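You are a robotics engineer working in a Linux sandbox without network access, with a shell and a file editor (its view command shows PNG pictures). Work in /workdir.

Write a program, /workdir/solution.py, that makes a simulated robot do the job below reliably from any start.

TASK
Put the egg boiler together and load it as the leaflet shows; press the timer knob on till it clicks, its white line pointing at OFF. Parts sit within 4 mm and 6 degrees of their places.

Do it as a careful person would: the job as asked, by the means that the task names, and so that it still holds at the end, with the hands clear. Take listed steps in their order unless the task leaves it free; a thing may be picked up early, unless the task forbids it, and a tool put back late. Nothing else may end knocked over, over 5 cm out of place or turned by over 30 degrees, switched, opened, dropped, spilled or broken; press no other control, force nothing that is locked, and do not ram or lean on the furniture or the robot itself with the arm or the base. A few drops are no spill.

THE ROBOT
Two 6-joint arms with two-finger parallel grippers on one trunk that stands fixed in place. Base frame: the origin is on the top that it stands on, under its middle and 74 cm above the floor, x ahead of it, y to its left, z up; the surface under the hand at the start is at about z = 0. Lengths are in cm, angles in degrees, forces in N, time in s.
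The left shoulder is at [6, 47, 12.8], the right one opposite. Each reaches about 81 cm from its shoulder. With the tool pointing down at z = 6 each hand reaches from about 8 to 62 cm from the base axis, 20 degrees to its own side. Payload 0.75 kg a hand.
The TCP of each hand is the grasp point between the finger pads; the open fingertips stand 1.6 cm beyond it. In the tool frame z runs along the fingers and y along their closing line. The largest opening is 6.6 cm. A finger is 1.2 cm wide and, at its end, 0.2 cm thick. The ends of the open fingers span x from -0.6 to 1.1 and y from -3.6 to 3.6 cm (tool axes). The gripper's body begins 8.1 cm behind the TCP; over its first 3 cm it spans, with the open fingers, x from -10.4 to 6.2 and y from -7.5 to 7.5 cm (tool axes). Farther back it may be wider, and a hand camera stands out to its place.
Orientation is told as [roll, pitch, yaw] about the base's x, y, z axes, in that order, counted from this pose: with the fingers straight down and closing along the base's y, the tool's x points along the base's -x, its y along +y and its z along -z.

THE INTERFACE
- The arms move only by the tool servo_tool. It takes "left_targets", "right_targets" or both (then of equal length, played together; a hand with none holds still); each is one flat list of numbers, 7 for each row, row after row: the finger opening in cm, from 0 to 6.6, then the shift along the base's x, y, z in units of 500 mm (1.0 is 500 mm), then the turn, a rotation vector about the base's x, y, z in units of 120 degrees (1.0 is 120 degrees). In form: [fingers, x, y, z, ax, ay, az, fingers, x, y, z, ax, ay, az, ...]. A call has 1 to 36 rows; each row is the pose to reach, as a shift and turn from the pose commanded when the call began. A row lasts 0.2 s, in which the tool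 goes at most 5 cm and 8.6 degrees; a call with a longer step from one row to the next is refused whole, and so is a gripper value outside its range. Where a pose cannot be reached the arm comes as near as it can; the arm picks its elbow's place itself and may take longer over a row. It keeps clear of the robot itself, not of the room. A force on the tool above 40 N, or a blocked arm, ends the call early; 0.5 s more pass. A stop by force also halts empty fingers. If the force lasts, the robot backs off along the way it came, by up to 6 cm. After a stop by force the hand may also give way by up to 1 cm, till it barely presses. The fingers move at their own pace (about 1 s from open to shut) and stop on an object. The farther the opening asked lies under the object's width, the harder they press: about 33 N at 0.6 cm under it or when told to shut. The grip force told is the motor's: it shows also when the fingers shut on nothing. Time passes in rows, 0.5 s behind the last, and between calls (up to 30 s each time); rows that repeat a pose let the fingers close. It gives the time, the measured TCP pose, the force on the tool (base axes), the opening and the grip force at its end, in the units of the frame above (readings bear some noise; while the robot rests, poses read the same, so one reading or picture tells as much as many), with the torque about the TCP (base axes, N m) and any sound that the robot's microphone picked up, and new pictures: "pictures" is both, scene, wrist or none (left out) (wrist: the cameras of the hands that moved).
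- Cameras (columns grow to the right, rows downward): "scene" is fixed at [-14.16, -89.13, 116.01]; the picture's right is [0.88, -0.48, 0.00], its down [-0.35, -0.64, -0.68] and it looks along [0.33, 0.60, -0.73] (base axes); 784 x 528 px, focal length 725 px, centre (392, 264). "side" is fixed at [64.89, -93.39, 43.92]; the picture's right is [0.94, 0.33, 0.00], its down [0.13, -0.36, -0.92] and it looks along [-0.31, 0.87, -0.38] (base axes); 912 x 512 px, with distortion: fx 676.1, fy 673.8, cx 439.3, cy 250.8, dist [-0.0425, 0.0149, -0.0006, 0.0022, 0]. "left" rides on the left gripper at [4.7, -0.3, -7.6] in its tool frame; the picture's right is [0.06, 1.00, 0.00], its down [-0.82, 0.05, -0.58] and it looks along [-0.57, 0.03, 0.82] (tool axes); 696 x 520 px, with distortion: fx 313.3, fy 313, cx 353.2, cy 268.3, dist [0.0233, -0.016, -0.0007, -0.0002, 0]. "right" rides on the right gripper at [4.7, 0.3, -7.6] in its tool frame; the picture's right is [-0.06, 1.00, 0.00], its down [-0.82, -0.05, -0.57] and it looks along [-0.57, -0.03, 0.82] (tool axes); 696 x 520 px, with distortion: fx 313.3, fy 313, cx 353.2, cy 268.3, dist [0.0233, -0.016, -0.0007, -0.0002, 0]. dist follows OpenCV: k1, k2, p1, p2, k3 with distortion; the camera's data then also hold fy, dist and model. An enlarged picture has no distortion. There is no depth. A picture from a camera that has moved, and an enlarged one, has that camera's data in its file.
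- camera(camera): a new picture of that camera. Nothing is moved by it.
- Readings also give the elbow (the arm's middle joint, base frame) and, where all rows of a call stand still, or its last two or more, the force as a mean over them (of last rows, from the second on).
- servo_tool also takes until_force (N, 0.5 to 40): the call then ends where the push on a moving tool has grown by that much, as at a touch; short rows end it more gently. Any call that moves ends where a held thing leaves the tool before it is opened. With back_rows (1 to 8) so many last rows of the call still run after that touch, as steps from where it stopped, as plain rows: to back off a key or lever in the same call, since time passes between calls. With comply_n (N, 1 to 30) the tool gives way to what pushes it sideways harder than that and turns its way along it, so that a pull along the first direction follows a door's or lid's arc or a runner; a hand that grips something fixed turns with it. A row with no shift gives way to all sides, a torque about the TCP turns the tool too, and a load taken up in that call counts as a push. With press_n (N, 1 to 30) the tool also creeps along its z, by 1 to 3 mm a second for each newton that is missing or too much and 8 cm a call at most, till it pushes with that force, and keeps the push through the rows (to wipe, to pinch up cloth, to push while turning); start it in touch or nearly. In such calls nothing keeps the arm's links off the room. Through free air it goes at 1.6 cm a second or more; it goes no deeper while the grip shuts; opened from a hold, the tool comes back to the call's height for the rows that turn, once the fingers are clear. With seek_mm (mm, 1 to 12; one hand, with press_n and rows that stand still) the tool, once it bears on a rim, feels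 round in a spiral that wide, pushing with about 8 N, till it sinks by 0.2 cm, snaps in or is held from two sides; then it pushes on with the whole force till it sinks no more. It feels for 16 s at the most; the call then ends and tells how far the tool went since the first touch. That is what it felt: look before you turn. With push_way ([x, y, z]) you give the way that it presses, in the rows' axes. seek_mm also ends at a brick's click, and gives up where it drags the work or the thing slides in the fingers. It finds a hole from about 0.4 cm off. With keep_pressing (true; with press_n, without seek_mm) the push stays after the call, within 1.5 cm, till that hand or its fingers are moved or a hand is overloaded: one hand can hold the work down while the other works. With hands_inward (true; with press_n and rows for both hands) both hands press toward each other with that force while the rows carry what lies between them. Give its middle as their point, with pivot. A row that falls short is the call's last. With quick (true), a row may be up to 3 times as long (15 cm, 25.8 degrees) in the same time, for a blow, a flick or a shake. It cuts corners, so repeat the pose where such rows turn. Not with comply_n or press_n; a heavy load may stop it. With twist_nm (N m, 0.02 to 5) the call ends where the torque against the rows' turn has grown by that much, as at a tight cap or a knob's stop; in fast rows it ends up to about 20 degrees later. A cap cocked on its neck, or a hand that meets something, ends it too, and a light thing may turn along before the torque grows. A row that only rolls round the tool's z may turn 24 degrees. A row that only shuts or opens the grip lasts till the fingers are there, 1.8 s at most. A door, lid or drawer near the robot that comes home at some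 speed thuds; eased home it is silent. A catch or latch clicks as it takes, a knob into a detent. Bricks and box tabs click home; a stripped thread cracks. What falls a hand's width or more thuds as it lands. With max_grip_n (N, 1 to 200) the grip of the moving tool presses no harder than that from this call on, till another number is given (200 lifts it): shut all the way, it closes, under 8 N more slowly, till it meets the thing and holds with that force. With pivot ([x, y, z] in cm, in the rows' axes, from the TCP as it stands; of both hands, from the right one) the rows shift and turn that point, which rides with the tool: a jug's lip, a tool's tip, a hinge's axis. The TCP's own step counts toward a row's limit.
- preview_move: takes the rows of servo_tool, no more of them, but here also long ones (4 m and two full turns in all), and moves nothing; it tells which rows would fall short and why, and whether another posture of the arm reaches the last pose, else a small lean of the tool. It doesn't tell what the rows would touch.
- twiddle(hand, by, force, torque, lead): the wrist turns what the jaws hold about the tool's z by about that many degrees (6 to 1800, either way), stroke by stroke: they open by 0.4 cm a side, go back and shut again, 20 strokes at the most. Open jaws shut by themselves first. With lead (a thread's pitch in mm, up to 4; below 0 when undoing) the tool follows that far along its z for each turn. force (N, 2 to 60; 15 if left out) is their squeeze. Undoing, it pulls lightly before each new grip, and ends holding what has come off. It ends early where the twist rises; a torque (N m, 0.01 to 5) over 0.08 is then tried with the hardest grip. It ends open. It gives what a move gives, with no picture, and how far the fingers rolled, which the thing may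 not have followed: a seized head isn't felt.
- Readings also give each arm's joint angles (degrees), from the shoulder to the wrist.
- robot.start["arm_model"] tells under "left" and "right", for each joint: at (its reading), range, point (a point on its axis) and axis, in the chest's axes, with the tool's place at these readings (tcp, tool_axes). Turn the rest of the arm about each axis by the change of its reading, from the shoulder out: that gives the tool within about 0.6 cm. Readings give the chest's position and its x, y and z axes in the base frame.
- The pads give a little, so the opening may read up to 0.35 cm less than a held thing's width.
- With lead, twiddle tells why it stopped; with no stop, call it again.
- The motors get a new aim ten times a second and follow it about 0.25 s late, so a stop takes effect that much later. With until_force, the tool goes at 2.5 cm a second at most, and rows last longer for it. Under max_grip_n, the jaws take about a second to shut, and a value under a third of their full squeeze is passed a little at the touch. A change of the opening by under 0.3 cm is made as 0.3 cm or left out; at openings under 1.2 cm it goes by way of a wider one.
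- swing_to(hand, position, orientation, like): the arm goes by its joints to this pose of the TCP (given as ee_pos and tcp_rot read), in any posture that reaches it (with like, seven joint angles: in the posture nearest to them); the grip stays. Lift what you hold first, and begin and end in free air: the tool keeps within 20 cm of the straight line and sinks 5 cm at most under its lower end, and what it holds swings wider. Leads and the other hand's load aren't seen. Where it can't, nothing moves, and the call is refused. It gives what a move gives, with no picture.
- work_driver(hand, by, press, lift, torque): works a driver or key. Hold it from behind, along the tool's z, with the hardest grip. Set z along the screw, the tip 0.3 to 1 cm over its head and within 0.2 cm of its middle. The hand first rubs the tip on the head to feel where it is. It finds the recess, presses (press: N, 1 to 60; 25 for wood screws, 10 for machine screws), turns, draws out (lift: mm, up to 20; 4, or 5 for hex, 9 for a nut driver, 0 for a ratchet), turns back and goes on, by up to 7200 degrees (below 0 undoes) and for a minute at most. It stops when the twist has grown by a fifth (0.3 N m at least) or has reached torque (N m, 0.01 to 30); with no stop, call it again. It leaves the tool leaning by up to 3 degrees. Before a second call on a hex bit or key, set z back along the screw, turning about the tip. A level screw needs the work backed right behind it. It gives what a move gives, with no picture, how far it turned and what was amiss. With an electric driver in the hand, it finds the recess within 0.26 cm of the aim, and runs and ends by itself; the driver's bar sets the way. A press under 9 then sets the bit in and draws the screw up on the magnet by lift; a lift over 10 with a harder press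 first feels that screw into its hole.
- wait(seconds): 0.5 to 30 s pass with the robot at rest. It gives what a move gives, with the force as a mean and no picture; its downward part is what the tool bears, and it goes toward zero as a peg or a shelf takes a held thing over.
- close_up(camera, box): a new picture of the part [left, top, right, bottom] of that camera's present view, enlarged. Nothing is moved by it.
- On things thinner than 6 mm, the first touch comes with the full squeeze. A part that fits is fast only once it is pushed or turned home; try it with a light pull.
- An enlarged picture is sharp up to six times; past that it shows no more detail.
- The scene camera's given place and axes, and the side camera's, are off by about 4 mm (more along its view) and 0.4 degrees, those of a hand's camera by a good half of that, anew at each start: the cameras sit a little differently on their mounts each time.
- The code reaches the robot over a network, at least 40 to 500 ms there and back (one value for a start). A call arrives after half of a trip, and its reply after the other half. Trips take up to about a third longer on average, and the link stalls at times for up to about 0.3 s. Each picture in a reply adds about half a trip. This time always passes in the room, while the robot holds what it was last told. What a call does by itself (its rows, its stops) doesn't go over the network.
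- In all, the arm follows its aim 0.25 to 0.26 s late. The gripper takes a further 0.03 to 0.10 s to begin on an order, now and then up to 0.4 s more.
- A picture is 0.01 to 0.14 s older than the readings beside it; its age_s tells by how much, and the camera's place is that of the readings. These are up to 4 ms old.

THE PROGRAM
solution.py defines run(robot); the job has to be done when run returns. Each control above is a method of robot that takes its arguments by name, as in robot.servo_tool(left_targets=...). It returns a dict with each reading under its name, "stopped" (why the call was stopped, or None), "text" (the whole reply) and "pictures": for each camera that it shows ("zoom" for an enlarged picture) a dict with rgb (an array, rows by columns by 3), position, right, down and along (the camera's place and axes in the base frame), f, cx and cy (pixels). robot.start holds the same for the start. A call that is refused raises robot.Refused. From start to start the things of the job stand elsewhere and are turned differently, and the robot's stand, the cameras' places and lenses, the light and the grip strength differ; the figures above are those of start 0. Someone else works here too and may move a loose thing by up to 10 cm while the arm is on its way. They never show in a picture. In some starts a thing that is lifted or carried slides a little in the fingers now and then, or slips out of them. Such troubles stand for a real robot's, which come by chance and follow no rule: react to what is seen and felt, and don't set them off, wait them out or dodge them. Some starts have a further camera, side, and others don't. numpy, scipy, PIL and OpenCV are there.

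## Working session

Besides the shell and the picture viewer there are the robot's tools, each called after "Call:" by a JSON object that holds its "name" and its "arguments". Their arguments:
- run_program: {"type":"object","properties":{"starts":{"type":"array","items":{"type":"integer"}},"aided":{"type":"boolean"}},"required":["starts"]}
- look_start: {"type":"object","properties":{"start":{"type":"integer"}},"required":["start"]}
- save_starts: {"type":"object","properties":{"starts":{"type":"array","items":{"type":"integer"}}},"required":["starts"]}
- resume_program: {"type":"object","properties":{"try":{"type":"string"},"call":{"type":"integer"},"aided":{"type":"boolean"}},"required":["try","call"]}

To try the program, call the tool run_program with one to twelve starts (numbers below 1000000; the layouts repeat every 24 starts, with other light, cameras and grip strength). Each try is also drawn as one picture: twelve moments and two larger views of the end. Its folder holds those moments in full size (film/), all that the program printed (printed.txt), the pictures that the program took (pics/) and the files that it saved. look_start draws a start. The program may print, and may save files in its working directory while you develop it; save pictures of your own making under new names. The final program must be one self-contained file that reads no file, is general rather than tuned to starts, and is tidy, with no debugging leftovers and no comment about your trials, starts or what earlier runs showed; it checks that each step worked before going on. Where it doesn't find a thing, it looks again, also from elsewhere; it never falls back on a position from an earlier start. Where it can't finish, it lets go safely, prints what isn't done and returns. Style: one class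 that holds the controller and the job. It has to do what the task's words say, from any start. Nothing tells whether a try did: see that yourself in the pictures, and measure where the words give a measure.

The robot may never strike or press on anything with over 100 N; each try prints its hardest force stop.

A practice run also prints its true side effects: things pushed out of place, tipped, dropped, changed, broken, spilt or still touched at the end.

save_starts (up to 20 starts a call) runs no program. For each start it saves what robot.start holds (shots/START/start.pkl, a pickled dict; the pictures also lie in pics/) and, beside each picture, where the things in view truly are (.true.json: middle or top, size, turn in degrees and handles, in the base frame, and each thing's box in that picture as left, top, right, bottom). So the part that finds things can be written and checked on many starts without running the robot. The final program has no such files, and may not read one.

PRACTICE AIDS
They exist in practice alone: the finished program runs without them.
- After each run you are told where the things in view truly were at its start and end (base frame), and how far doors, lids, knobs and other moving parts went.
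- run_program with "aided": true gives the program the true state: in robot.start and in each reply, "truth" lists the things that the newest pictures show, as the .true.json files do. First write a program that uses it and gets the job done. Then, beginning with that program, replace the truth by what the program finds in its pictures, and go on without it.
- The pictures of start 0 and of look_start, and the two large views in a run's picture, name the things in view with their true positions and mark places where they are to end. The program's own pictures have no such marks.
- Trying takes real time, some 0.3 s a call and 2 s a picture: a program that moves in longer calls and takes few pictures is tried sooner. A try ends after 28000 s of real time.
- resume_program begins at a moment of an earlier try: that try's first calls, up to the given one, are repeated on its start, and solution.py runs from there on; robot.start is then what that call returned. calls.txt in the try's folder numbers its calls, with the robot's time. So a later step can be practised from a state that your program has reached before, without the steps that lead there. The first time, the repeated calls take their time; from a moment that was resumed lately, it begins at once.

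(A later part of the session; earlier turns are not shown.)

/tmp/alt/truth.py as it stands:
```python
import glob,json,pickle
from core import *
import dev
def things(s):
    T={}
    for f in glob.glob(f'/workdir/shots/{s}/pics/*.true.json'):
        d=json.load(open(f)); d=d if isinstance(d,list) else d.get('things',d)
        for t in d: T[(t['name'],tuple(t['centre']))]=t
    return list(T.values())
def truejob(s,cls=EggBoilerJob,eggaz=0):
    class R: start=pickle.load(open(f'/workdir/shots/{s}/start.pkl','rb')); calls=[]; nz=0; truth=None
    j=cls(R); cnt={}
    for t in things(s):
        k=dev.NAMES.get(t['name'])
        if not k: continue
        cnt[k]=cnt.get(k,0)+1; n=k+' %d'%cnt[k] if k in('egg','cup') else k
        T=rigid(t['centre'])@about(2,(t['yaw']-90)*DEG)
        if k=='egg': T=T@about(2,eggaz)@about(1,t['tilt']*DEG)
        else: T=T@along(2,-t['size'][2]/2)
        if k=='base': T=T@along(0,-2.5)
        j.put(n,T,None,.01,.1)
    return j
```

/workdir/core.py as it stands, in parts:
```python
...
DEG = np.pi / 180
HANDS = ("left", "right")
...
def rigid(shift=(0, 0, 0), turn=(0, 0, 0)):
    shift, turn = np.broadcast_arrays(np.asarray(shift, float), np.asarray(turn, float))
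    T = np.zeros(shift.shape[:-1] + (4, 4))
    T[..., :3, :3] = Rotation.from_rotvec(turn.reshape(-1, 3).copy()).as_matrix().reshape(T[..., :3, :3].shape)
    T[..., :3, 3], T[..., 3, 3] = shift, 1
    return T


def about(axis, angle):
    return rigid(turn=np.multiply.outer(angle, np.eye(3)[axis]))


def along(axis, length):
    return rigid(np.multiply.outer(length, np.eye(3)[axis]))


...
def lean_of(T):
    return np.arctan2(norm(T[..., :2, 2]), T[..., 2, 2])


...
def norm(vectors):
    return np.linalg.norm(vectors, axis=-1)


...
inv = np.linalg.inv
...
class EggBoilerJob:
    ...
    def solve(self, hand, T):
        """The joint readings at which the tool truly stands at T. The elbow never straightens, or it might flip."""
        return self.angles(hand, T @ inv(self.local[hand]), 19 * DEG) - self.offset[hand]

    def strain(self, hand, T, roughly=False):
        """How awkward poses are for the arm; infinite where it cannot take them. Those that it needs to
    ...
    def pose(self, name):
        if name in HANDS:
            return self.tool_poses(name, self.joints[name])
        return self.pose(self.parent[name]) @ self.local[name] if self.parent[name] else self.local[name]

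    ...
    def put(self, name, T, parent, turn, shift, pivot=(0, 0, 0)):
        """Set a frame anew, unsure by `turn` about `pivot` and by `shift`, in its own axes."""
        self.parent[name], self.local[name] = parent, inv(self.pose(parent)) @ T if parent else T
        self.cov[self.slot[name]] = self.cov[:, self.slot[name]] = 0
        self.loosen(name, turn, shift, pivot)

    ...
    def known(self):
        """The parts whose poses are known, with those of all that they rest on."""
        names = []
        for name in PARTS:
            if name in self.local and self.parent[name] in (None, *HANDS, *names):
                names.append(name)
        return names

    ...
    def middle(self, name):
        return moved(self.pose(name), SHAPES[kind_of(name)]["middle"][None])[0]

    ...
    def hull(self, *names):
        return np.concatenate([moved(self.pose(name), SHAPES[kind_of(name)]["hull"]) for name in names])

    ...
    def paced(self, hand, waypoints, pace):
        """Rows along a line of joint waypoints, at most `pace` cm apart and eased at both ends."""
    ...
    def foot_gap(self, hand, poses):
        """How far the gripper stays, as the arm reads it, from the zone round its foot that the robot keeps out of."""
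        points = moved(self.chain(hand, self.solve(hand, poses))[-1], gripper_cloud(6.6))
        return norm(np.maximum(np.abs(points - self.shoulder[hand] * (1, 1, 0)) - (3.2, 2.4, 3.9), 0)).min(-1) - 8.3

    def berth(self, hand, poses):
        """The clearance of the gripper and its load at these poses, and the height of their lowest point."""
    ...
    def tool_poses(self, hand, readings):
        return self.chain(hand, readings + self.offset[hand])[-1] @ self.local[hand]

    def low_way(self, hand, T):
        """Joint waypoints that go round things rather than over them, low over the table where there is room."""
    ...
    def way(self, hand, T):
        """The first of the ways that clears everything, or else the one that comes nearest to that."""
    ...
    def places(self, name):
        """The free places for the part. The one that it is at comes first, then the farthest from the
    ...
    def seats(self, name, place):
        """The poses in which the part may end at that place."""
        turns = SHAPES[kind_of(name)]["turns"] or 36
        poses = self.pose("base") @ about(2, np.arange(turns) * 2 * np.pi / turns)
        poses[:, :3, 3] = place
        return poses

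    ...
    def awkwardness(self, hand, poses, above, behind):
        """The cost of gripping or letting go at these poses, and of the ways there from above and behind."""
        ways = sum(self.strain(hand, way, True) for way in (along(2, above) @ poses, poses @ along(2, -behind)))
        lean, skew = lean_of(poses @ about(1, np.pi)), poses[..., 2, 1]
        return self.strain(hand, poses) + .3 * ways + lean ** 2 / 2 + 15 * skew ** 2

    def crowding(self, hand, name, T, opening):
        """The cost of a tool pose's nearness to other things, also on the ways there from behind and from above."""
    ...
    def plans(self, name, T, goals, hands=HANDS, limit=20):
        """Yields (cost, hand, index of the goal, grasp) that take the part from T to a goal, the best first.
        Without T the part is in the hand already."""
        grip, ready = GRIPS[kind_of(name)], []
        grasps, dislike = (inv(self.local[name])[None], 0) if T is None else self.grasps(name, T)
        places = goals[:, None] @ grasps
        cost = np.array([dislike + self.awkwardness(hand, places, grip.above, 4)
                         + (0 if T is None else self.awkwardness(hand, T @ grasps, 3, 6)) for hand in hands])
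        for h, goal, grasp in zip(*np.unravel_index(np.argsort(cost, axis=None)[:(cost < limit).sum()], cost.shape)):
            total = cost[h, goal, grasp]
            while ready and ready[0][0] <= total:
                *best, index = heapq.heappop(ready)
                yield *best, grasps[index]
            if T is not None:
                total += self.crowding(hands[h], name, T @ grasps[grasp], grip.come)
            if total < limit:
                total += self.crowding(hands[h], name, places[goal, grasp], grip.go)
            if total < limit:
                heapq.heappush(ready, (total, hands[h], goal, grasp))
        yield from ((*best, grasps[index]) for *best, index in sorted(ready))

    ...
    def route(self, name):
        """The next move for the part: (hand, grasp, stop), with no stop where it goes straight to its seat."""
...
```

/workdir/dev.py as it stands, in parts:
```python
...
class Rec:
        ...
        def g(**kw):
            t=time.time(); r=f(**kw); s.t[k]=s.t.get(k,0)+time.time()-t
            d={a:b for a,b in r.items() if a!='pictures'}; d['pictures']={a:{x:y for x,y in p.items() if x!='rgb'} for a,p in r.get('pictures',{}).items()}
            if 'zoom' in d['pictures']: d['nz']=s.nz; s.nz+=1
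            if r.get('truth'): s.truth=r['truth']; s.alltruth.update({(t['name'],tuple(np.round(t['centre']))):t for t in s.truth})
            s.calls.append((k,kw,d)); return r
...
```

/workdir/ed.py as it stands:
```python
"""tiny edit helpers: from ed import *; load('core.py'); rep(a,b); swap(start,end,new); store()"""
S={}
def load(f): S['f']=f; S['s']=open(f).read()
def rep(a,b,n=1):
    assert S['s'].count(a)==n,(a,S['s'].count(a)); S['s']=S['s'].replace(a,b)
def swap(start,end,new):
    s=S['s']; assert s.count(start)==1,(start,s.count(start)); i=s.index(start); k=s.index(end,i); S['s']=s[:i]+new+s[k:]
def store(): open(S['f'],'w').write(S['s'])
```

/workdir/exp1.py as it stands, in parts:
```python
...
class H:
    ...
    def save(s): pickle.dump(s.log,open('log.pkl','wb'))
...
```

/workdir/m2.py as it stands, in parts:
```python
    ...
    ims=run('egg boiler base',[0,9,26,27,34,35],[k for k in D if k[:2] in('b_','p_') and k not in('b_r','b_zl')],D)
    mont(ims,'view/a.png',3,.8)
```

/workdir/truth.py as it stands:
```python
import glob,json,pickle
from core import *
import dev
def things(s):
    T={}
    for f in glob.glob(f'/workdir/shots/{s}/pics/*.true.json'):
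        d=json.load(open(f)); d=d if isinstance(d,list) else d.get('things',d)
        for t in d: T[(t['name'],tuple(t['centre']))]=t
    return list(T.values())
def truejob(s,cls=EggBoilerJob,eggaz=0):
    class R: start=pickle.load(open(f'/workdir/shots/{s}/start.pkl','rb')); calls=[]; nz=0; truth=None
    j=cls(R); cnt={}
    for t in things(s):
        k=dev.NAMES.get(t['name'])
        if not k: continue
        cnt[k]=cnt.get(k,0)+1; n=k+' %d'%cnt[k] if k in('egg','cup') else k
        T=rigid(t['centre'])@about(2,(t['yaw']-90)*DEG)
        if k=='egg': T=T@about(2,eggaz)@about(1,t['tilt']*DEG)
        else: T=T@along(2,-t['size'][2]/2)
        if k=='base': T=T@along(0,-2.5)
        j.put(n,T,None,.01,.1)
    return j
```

```bash
cd /workdir && cat > t7.py <<'E'
# t7.py starts..: offline plot of the knob's way
from truth import *
import time,sys
import PIL.Image as I, PIL.ImageDraw as D
ims=[]
for s in map(int,sys.argv[1:]):
    j=truejob(s); out=[]; n='knob'
    for h in HANDS:
        side=np.sign(j.shoulder[h][1]); j.joints[h]=j.solve(h,rigid(j.shoulder[h]+(20,-4*side,15))@about(2,-.2*side)@about(1,np.pi))
    im=I.new('RGB',(400,260),'white'); d=D.Draw(im); px=lambda p:(200-3.6*p[1],260-3.6*p[0])
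    for m in j.known():
        c=np.array(px(j.pose(m)[:3,3])); r=3.6*(norm(j.hull(m)[:,:2]-j.middle(m)[:2]).max() if m!='base' else 8.35); d.ellipse([*(c-r),*(c+r)],outline='black')
    for step in range(3):
        if n not in j.local: out.append('unseen'); break
        try: h,G,goal=j.route(n)
        except RuntimeError: out.append('NONE'); break
        goals=j.seats(n,j.places(n)[0]) if goal is None else goal[None]
        j.joints[h]=j.solve(h,j.pose(n)@G); j.put(n,j.pose(n),h,.01,.1); j.opening[h]=0; j.joints[h]=j.solve(h,along(2,3)@j.pose(h)); j.gaps={}
        p=next(j.plans(n,None,along(2,.3)@goals,[h])); T=along(2,3)@goals[p[2]]@inv(j.local[n])
        w=j.way(h,T); lw=j.low_way(h,T)
        P=j.tool_poses(h,np.r_[w[:1],j.paced(h,w,1.5)]); g,low=j.berth(h,P); K=P@j.local[n]
        out.append('%s %s rows %d max %.1f gap %.1f min %.1f lean %.0f'%(h[0],'LOW' if w.shape==lw.shape and np.allclose(w,lw) else 'high',len(P),low.max(),g[1:-1].min(),low.min(),lean_of(K).max()/DEG))
        for a,b,l in zip(K,K[1:],low): d.line([px(a[:3,3]),px(b[:3,3])],fill='green' if l<6.5 else 'red',width=2)
        j.opening[h]=6.6; j.put(n,goals[p[2]],None,.01,.1)
        side=np.sign(j.shoulder[h][1]); j.joints[h]=j.solve(h,rigid(j.shoulder[h]+(20,-4*side,15))@about(2,-.2*side)@about(1,np.pi))
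        if goal is None: break
    print(s,' | '.join(out),flush=True); d.text((3,3),str(s),fill='black'); ims.append(im)
M=I.new('RGB',(1600,260*((len(ims)+3)//4)),'white')
for i,im in enumerate(ims): M.paste(im,(400*(i%4),260*(i//4)))
M.save('view/a.png')
E
python3 t7.py $(seq 0 23)
```

```text
0 r LOW rows 23 max 6.1 gap 1.6 min 3.8 lean 2
1 l LOW rows 34 max 5.8 gap 1.2 min 3.0 lean 27 | r high rows 28 max 9.0 gap 1.1 min 3.0 lean 0
2 r LOW rows 26 max 6.1 gap 1.7 min 3.8 lean 0
3 r LOW rows 36 max 6.1 gap 1.7 min 3.8 lean 0
4 r LOW rows 32 max 6.1 gap 1.5 min 3.8 lean 0
5 r LOW rows 24 max 6.1 gap 1.7 min 3.8 lean 0
6 r LOW rows 32 max 6.1 gap 1.7 min 3.8 lean 5
7 r LOW rows 21 max 6.1 gap 1.7 min 3.8 lean 1
8 r LOW rows 35 max 6.1 gap 1.6 min 3.8 lean 0
9 r LOW rows 24 max 6.1 gap 1.7 min 3.8 lean 0
10 r LOW rows 22 max 6.1 gap 1.5 min 3.8 lean 0
11 r LOW rows 31 max 6.1 gap 1.6 min 3.8 lean 0
12 r LOW rows 31 max 6.1 gap 1.5 min 3.8 lean 0
13 r LOW rows 23 max 6.1 gap 1.7 min 3.8 lean 0
14 r LOW rows 30 max 6.1 gap 1.6 min 3.8 lean 0
15 r LOW rows 28 max 6.1 gap 1.5 min 3.8 lean 0
16 r LOW rows 32 max 6.1 gap 1.3 min 3.0 lean 1
17 r high rows 45 max 16.1 gap 0.8 min 3.8 lean 36
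18 r LOW rows 24 max 6.1 gap 1.7 min 3.8 lean 0
19 r LOW rows 25 max 6.1 gap 1.6 min 3.8 lean 0
20 r LOW rows 31 max 6.1 gap 1.5 min 3.8 lean 1
21 r LOW rows 30 max 6.1 gap 1.5 min 3.8 lean 0
22 r LOW rows 25 max 6.1 gap 1.7 min 3.8 lean 0Traceback (most recent call last):
  File "/workdir/t7.py", line 19, in <module>
    p=next(j.plans(n,None,along(2,.3)@goals,[h])); T=along(2,3)@goals[p[2]]@inv(j.local[n])
StopIteration
```

View /workdir/start0/pics/000_scene.png

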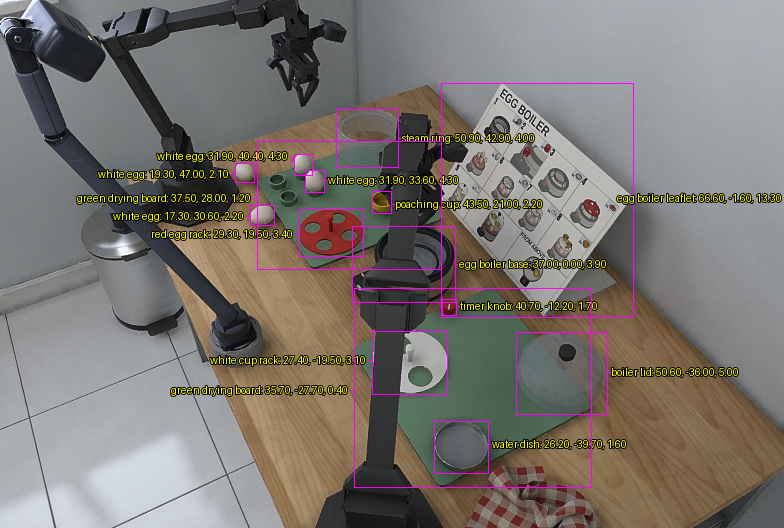

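```bash
cd /workdir && cat truth.py; cat > /tmp/q.py <<'E'
import sys; sys.path.insert(0,'/workdir')
from truth import *
for s in (17,23):
    j=truejob(s); n='knob'
    h,G,goal=j.route(n); A=j.pose(n)@G
    print(s,h,goal is None,j.pose(n)[:3,3],j.pose('base')[:3,3],A[:3,2],A[:3,1])
    goals=j.seats(n,j.places(n)[0]) if goal is None else goal[None]
    B=goals[0]@G; print(' goal',B[:3,3],B[:3,2],np.degrees(j.solve(h,B)),np.degrees(j.solve(h,along(2,.3)@B)))
E
python3 /tmp/q.py
```

```text
import glob,json,pickle
from core import *
import dev
def things(s):
    T={}
    for f in glob.glob(f'/workdir/shots/{s}/pics/*.true.json'):
        d=json.load(open(f)); d=d if isinstance(d,list) else d.get('things',d)
        for t in d: T[(t['name'],tuple(t['centre']))]=t
    return list(T.values())
def truejob(s,cls=EggBoilerJob,eggaz=0):
    class R: start=pickle.load(open(f'/workdir/shots/{s}/start.pkl','rb')); calls=[]; nz=0; truth=None
    j=cls(R); cnt={}
    for t in things(s):
        k=dev.NAMES.get(t['name'])
        if not k: continue
        cnt[k]=cnt.get(k,0)+1; n=k+' %d'%cnt[k] if k in('egg','cup') else k
        T=rigid(t['centre'])@about(2,(t['yaw']-90)*DEG)
        if k=='egg': T=T@about(2,eggaz)@about(1,t['tilt']*DEG)
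        else: T=T@along(2,-t['size'][2]/2)
        if k=='base': T=T@along(0,-2.5)
        j.put(n,T,None,.01,.1)
    return j
17 right True [ 51.  -19.4   0.8] [33.32  0.1   0.  ] [ 0.42 -0.38 -0.83] [-0.67 -0.74  0.  ]
 goal [44.5  -1.88  4.77] [-0.31  0.47 -0.83] [38.62 64.19 35.13 34.9  79.15 89.31] [38.62 64.03 34.85 34.85 79.51 89.57]
23 right False [ 50.  -11.8   0.8] [36.1   1.11  0.  ] [ 0.07  0.04 -1.  ] [-0.47  0.88  0.  ]
 goal [18.15  1.39  2.12] [ 0.01  0.08 -1.  ] [75.78 43.94 71.3   0.37 60.4  -4.39] [75.78 43.69 71.11  0.37 60.83 -4.38]
```

```bash
cd /workdir && cat > /tmp/q.py <<'E'
import sys; sys.path.insert(0,'/workdir')
from truth import *
j=truejob(23); n='knob'
for h in HANDS:
    side=np.sign(j.shoulder[h][1]); j.joints[h]=j.solve(h,rigid(j.shoulder[h]+(20,-4*side,15))@about(2,-.2*side)@about(1,np.pi))
for step in range(3):
    h,G,goal=j.route(n); A=j.pose(n)@G
    print(h,goal is None,j.pose(n)[:3,3],j.pose('base')[:3,3],A[:3,2],A[:3,1])
    goals=j.seats(n,j.places(n)[0]) if goal is None else goal[None]
    j.put(n,j.pose(n),None,.01,.1)
    B=goals[0]@G; print(' goal',B[:3,3],B[:3,2],np.degrees(j.solve(h,B)),np.degrees(j.solve(h,along(2,.3)@B)),j.awkwardness(h,B,3,4),j.awkwardness(h,along(2,.3)@B,3,4),j.foot_gap(h,B),j.crowding(h,n,B,3.5),j.crowding(h,n,along(2,.3)@B,3.5))
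    j.put(n,goals[0],None,.01,.1)
    if goal is None: break
E
python3 /tmp/q.py; grep -h -E "ROUTE knob|Trying|DONE knob" runs/031_start119/printed.txt runs/031_start113/printed.txt runs/022_start23/printed.txt| head -20
```

```text
right False [ 50.  -11.8   0.8] [36.1   1.11  0.  ] [ 0.07  0.04 -1.  ] [-0.47  0.88  0.  ]
 goal [18.15  1.39  2.12] [ 0.01  0.08 -1.  ] [75.78 43.94 71.3   0.37 60.4  -4.39] [75.78 43.69 71.11  0.37 60.83 -4.38] 0.0033855466875637448 0.0033848391289718863 32.08215073280854 0.006373301052199693 0
left True [18.1   1.11  0.  ] [36.1   1.11  0.  ] [ 0.06  0.16 -0.98] [ 0.94 -0.34  0.  ]
 goal [46.4   1.56  5.21] [ 0.17 -0.02 -0.98] [-50.58  67.24  22.31   6.8   83.1  137.03] [-50.58  67.26  21.7    6.79  83.69 137.1 ] 4.000478813934096 inf 38.692620232745455 6.077500008642674 4.9274999915063376
[47 z30] ROUTE knob right z [ 0.09  0.09 -0.99] y [-0.72  0.7   0.  ] stop [ 50.57 -11.03   1.77]
[79 z41] ROUTE knob left z [ 0.15  0.12 -0.98] y [ 0.66 -0.75  0.01]  [18.14 -2.44  0.82]
Trying again: the knob cannot be brought to its place.
[98 z48] ROUTE knob left z [ 0.17  0.17 -0.97] y [-0.65  0.76  0.01]  [18.35 -2.54  0.41]
[138 z63] DONE knob in base [10.87  0.12  3.1 ] turn [-0.17 -0.6  -0.71] misfit 0.38 TRUE [10.8  -0.04  3.9 ] tilt 0 yaw -1.0
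Trying again: dropped.
Trying again: the ring is nowhere to be seen.
Trying again: the ring is nowhere to be seen.
Trying again: the ring is nowhere to be seen.
[50 z33] ROUTE knob right z [ 0.54 -0.46 -0.71] y [0.65 0.76 0.  ]  [ 50.74 -19.76   1.85]
Trying again: dropped.
Trying again: the knob is nowhere to be seen.
Trying again: the knob is nowhere to be seen.
Trying again: the knob is nowhere to be seen.
[46 z29] ROUTE knob right z [ 0.09  0.09 -0.99] y [-0.72  0.7  -0.  ] stop [ 50.5  -10.97   1.76]
[80 z40] ROUTE knob left z [ 0.15  0.11 -0.98] y [ 0.65 -0.76  0.01]  [18.03 -2.18  0.84]
Trying again: the knob cannot be brought to its place.
[103 z47] ROUTE knob left z [ 0.18  0.16 -0.97] y [-0.63  0.78  0.01]  [18.27 -2.34  0.44]
[205 z80] DONE knob in base [10.9   0.22  3.01] turn [-0.34 -0.51  0.44] misfit 0.59 TRUE [10.71  0.01  3.9 ] tilt 0 yaw -1.0
```

```bash
cd /workdir && cat t2.py; cp core.py /tmp/core_a.py; (time python3 t2.py 0 $(seq 0 23)) > /tmp/t2_a.txt 2>&1; cut -c1-260 /tmp/t2_a.txt
```

```text
from truth import *
import time,sys
f=lambda T:round(np.degrees(np.arccos(min(1,-T[2,2]))))
only='-e' in sys.argv; args=[a for a in sys.argv[1:] if a!='-e']
for az in map(float,args[0].split(',')):
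  for s in map(int,args[1:]):
    j=truejob(s,eggaz=az*DEG); out=[]
    eggs=sorted([n for n in j.known() if kind_of(n)=='egg'],key=lambda n:j.pose(n)[2,2])
    for n in PARTS[1:4]+eggs+PARTS[8:]:
        if n not in j.local:
            out.append(n+' unseen'); j.put(n,rigid((30,20,1)),None,.01,.1); j.put(n,j.seats(n,j.places(n)[0])[0],None,.01,.1); j.done.add(n); continue
        o=n; show=not only or lean_of(j.pose(n))>.5
        for k in range(4*show):
            t=time.time()
            try: h,G,goal=j.route(n)
            except RuntimeError: o+=' NONE'; break
            t=time.time()-t; goals=j.seats(n,j.places(n)[0]) if goal is None else goal[None]; p=next(j.plans(n,j.pose(n),goals))
            o+=' %s %.1f %d>%d'%(h[0],p[0],f(j.pose(n)@p[3]),f(goals[p[2]]@p[3]))+' +%.1f'%(inv(p[3])@G)[2,3]+(' sk%.1f'%abs(G[2,1]) if abs(G[2,1])>.1 else '')+(' (%.0fs)'%t if t>3 else '')
            if goal is None: break
            j.put(n,goal,None,.01,.1); o+=' STOP%d'%np.degrees(lean_of(goal))
        if show: out.append(o)
        j.put(n,j.seats(n,j.places(n)[0])[0],None,.01,.1); j.done.add(n)
    print(int(az),s,' | '.join(out),flush=True)
Still running in the background as job /tmp/bash_jobs.1000/74174693d591 (pid 4067).
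```

```bash
cd /workdir && cut -c1-300 /tmp/t2_a.txt; top -b -n1 | head -12
```

```text
0 0 knob r 1.0 10>10 +0.2 | dish r 1.8 0>0 +0.5 (8s) | egg rack l 0.1 17>17 +0.7 | egg 1 l 6.9 21>25 +0.3 sk1.0 (47s) STOP89 r 1.7 36>54 +0.6 | egg 3 l 0.4 2>2 +0.6 (38s) STOP89 l 1.5 36>54 +0.6 | egg 2 l 1.9 21>21 +0.4 | egg 4 l 1.2 25>25 +0.4 | ring l 0.1 13>13 +0.6 | cup rack r 0.2 23>23 +0.7 | c
0 1 knob l 4.9 40>40 +0.2 (7s) STOP0 r 0.9 0>0 +0.2 (5s) | dish r 1.8 0>0 +0.5 (10s) | egg rack l 0.1 17>17 +0.7 | egg 1 l 1.8 21>21 +0.4 | egg 2 l 1.3 25>25 +0.4 | egg 4 l 0.9 16>16 +0.3 | egg 3 l 0.4 2>2 +0.4 | ring l 0.1 13>13 +0.6 | cup rack r 0.2 23>23 +0.7 | cup 1 l 2.6 25>25 +0.1 | cup 2 l 1.
0 2 knob r 0.6 0>0 +0.2 | dish r 1.9 4>4 +0.4 (8s) | egg rack l 0.1 17>17 +0.7 | egg 1 l 1.4 0>1 +0.6 sk0.2 (66s) STOP89 l 1.5 36>54 +0.6 | egg 2 l 1.1 25>25 +0.5 | egg 3 r 1.7 42>42 +0.6 | egg 4 l 1.2 25>25 +0.4 | ring l 0.1 16>16 +0.6 | cup rack r 0.2 23>23 +0.7 | cup 1 l 2.7 25>25 +0.1 | cup 2 l 
0 3 knob r 1.0 0>0 +0.2 (3s) | dish r 1.8 0>0 +0.5 (8s) | egg rack l 0.1 17>17 +0.7 | egg 1 l 2.6 21>45 +0.6 sk0.2 (86s) STOP65 r 1.4 12>53 +0.6 | egg 2 l 2.4 21>21 +0.4 | egg 3 l 0.9 16>16 +0.3 | egg 4 l 0.4 2>2 +0.4 | ring l 0.1 13>13 +0.6 | cup rack r 0.2 23>23 +0.7 | cup 1 l 2.6 25>25 +0.1 | cup
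0 4 knob r 0.9 0>0 +0.2 | dish r 1.8 0>0 +0.5 (9s) | egg rack l 0.1 17>17 +0.7 | egg 3 l 2.3 36>39 +0.5 | egg 1 l 1.3 31>31 +0.4 | egg 2 l 0.8 12>12 +0.5 | egg 4 l 0.4 0>0 +0.4 | ring l 0.1 13>13 +0.6 | cup rack r 0.1 19>19 +0.7 | cup 1 l 2.5 25>25 +0.1 | cup 2 l 1.7 7>7 +0.2 (3s) | lid r 0.3 25>25 
0 5 knob r 0.7 0>0 +0.2 | dish r 1.8 0>0 +0.5 (9s) | egg rack l 0.1 17>17 +0.7 | egg 1 l 5.9 21>22 +0.6 sk0.9 (51s) STOP89 l 2.4 55>35 +0.5 (4s) | egg 2 l 1.1 25>25 +0.5 | egg 3 l 1.7 36>36 +0.6 | egg 4 l 1.2 25>25 +0.4 | ring l 0.1 13>13 +0.6 | cup rack r 0.2 19>19 +0.7 | cup 1 l 2.5 25>25 +0.1 | c
0 6 knob r 1.2 7>7 +0.2 | dish r 3.5 15>15 +0.4 (4s) | egg rack l 0.0 10>10 +0.7 | egg 1 l 2.7 31>56 +0.6 | egg 2 l 1.0 16>16 +0.3 (3s) | egg 3 l 0.7 9>9 +0.4 | egg 4 l 0.4 0>0 +0.4 | ring l 0.0 8>8 +0.6 | cup rack l 0.3 28>28 +0.7 | cup 1 l 2.3 21>21 +0.1 | cup 2 l 1.5 4>4 +0.1 (5s) | lid r 0.8 42>
0 7 knob r 1.0 10>10 +0.2 | dish r 4.5 18>18 +0.3 (13s) | egg rack l 0.1 13>13 +0.7 | egg 1 l 1.1 16>16 +0.3 | egg 2 l 1.0 16>16 +0.3 | egg 3 l 0.7 9>9 +0.4 | egg 4 l 0.4 0>0 +0.4 | ring l 0.0 10>10 +0.6 | cup rack l 0.3 28>28 +0.7 | cup 1 l 2.3 21>21 +0.1 | cup 2 l 1.5 4>4 +0.1 (5s) | lid r 0.9 42>
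top - 04:58:46 up  3:15,  0 users,  load average: 1.01, 0.94, 0.88
Tasks: 84 total, 2 running, 82 sleep, 0 d-sleep, 0 stopped, 0 zombie
%Cpu(s): 46.5 us,  2.3 sy,  0.0 ni, 48.8 id,  0.0 wa,  0.0 hi,  0.0 si,  2.3 st 
MiB Mem :   3984.7 total,   3301.1 free,    498.7 used,    432.0 buff/cache     
MiB Swap:      0.0 total,      0.0 free,      0.0 used.   3486.0 avail Mem 

  PID USER      PR  NI    VIRT    RES    SHR S  %CPU  %MEM     TIME+ COMMAND
 4073 agent     20   0  628320 170252  47892 R 104.0   4.2   9:40.69 python3.13
    1 root      10 -10   65752  13520  10036 S   0.0   0.3   1:34.96 process_a+
    2 root      20   0       0      0      0 S   0.0   0.0   0:00.00 kthreadd
    3 root      20   0       0      0      0 S   0.0   0.0   0:00.00 pool_work+
    4 root       0 -20       0      0      0 I   0.0   0.0   0:00.00 kworker/R+
```

```bash
kill -- -$(cat /tmp/bash_jobs.1000/74174693d591/pid); cd /workdir && cat > /tmp/e.py <<'E'
import sys; sys.path.insert(0,'/workdir')
from ed import *
load('core.py')
rep('''        cost = np.array([dislike + self.awkwardness(hand, places, grip.above, 4)
                         + (0 if T is None else self.awkwardness(hand, T @ grasps, 3, 6)) for hand in hands])
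''','''        cost = np.array([dislike + self.awkwardness(hand, places, grip.above, 4) for hand in hands])
        if T is not None:  # leave some reach to spare, since a part never lies in the fingers quite as planned
            cost += [self.awkwardness(hand, T @ grasps, 3, 6) + 3 * np.isinf(self.strain(hand, along(2, .7) @ places))
                     for hand in hands]
''')
store()
E
python3 /tmp/e.py && python3 /tmp/q.py && timeout 500 python3 t7.py 1 17 23 16 6 7 14 12
```

```text
right False [ 50.  -11.8   0.8] [36.1   1.11  0.  ] [ 0.07  0.04 -1.  ] [-0.47  0.88  0.  ]
 goal [18.15  1.39  2.12] [ 0.01  0.08 -1.  ] [75.78 43.94 71.3   0.37 60.4  -4.39] [75.78 43.69 71.11  0.37 60.83 -4.38] 0.0033855466875637448 0.0033848391289718863 32.08215073280854 0.006373301052199693 0
left True [18.1   1.11  0.  ] [36.1   1.11  0.  ] [ 0.04  0.23 -0.97] [ 0.98 -0.17  0.  ]
 goal [46.38  1.47  5.02] [ 0.23  0.01 -0.97] [-51.94  66.49  24.57  10.83  81.19 125.12] [-51.94  66.47  24.03  10.82  81.73 125.23] 3.3859218442768046 3.5351807363305374 39.85189702686385 7.247500070333481 3.797499933242798
1 l LOW rows 34 max 5.8 gap 1.2 min 3.0 lean 27 | r high rows 28 max 9.0 gap 1.1 min 3.0 lean 0
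17 r high rows 45 max 16.1 gap 0.8 min 3.8 lean 36
23 r LOW rows 31 max 3.8 gap 2.5 min 3.0 lean 0 | l LOW rows 35 max 11.0 gap 0.4 min 3.0 lean 5
16 r LOW rows 32 max 6.1 gap 1.3 min 3.0 lean 1
6 r LOW rows 32 max 6.1 gap 1.7 min 3.8 lean 5
7 r LOW rows 21 max 6.1 gap 1.7 min 3.8 lean 1
14 r LOW rows 30 max 6.1 gap 1.6 min 3.8 lean 0
12 r LOW rows 31 max 6.1 gap 1.5 min 3.8 lean 0
```

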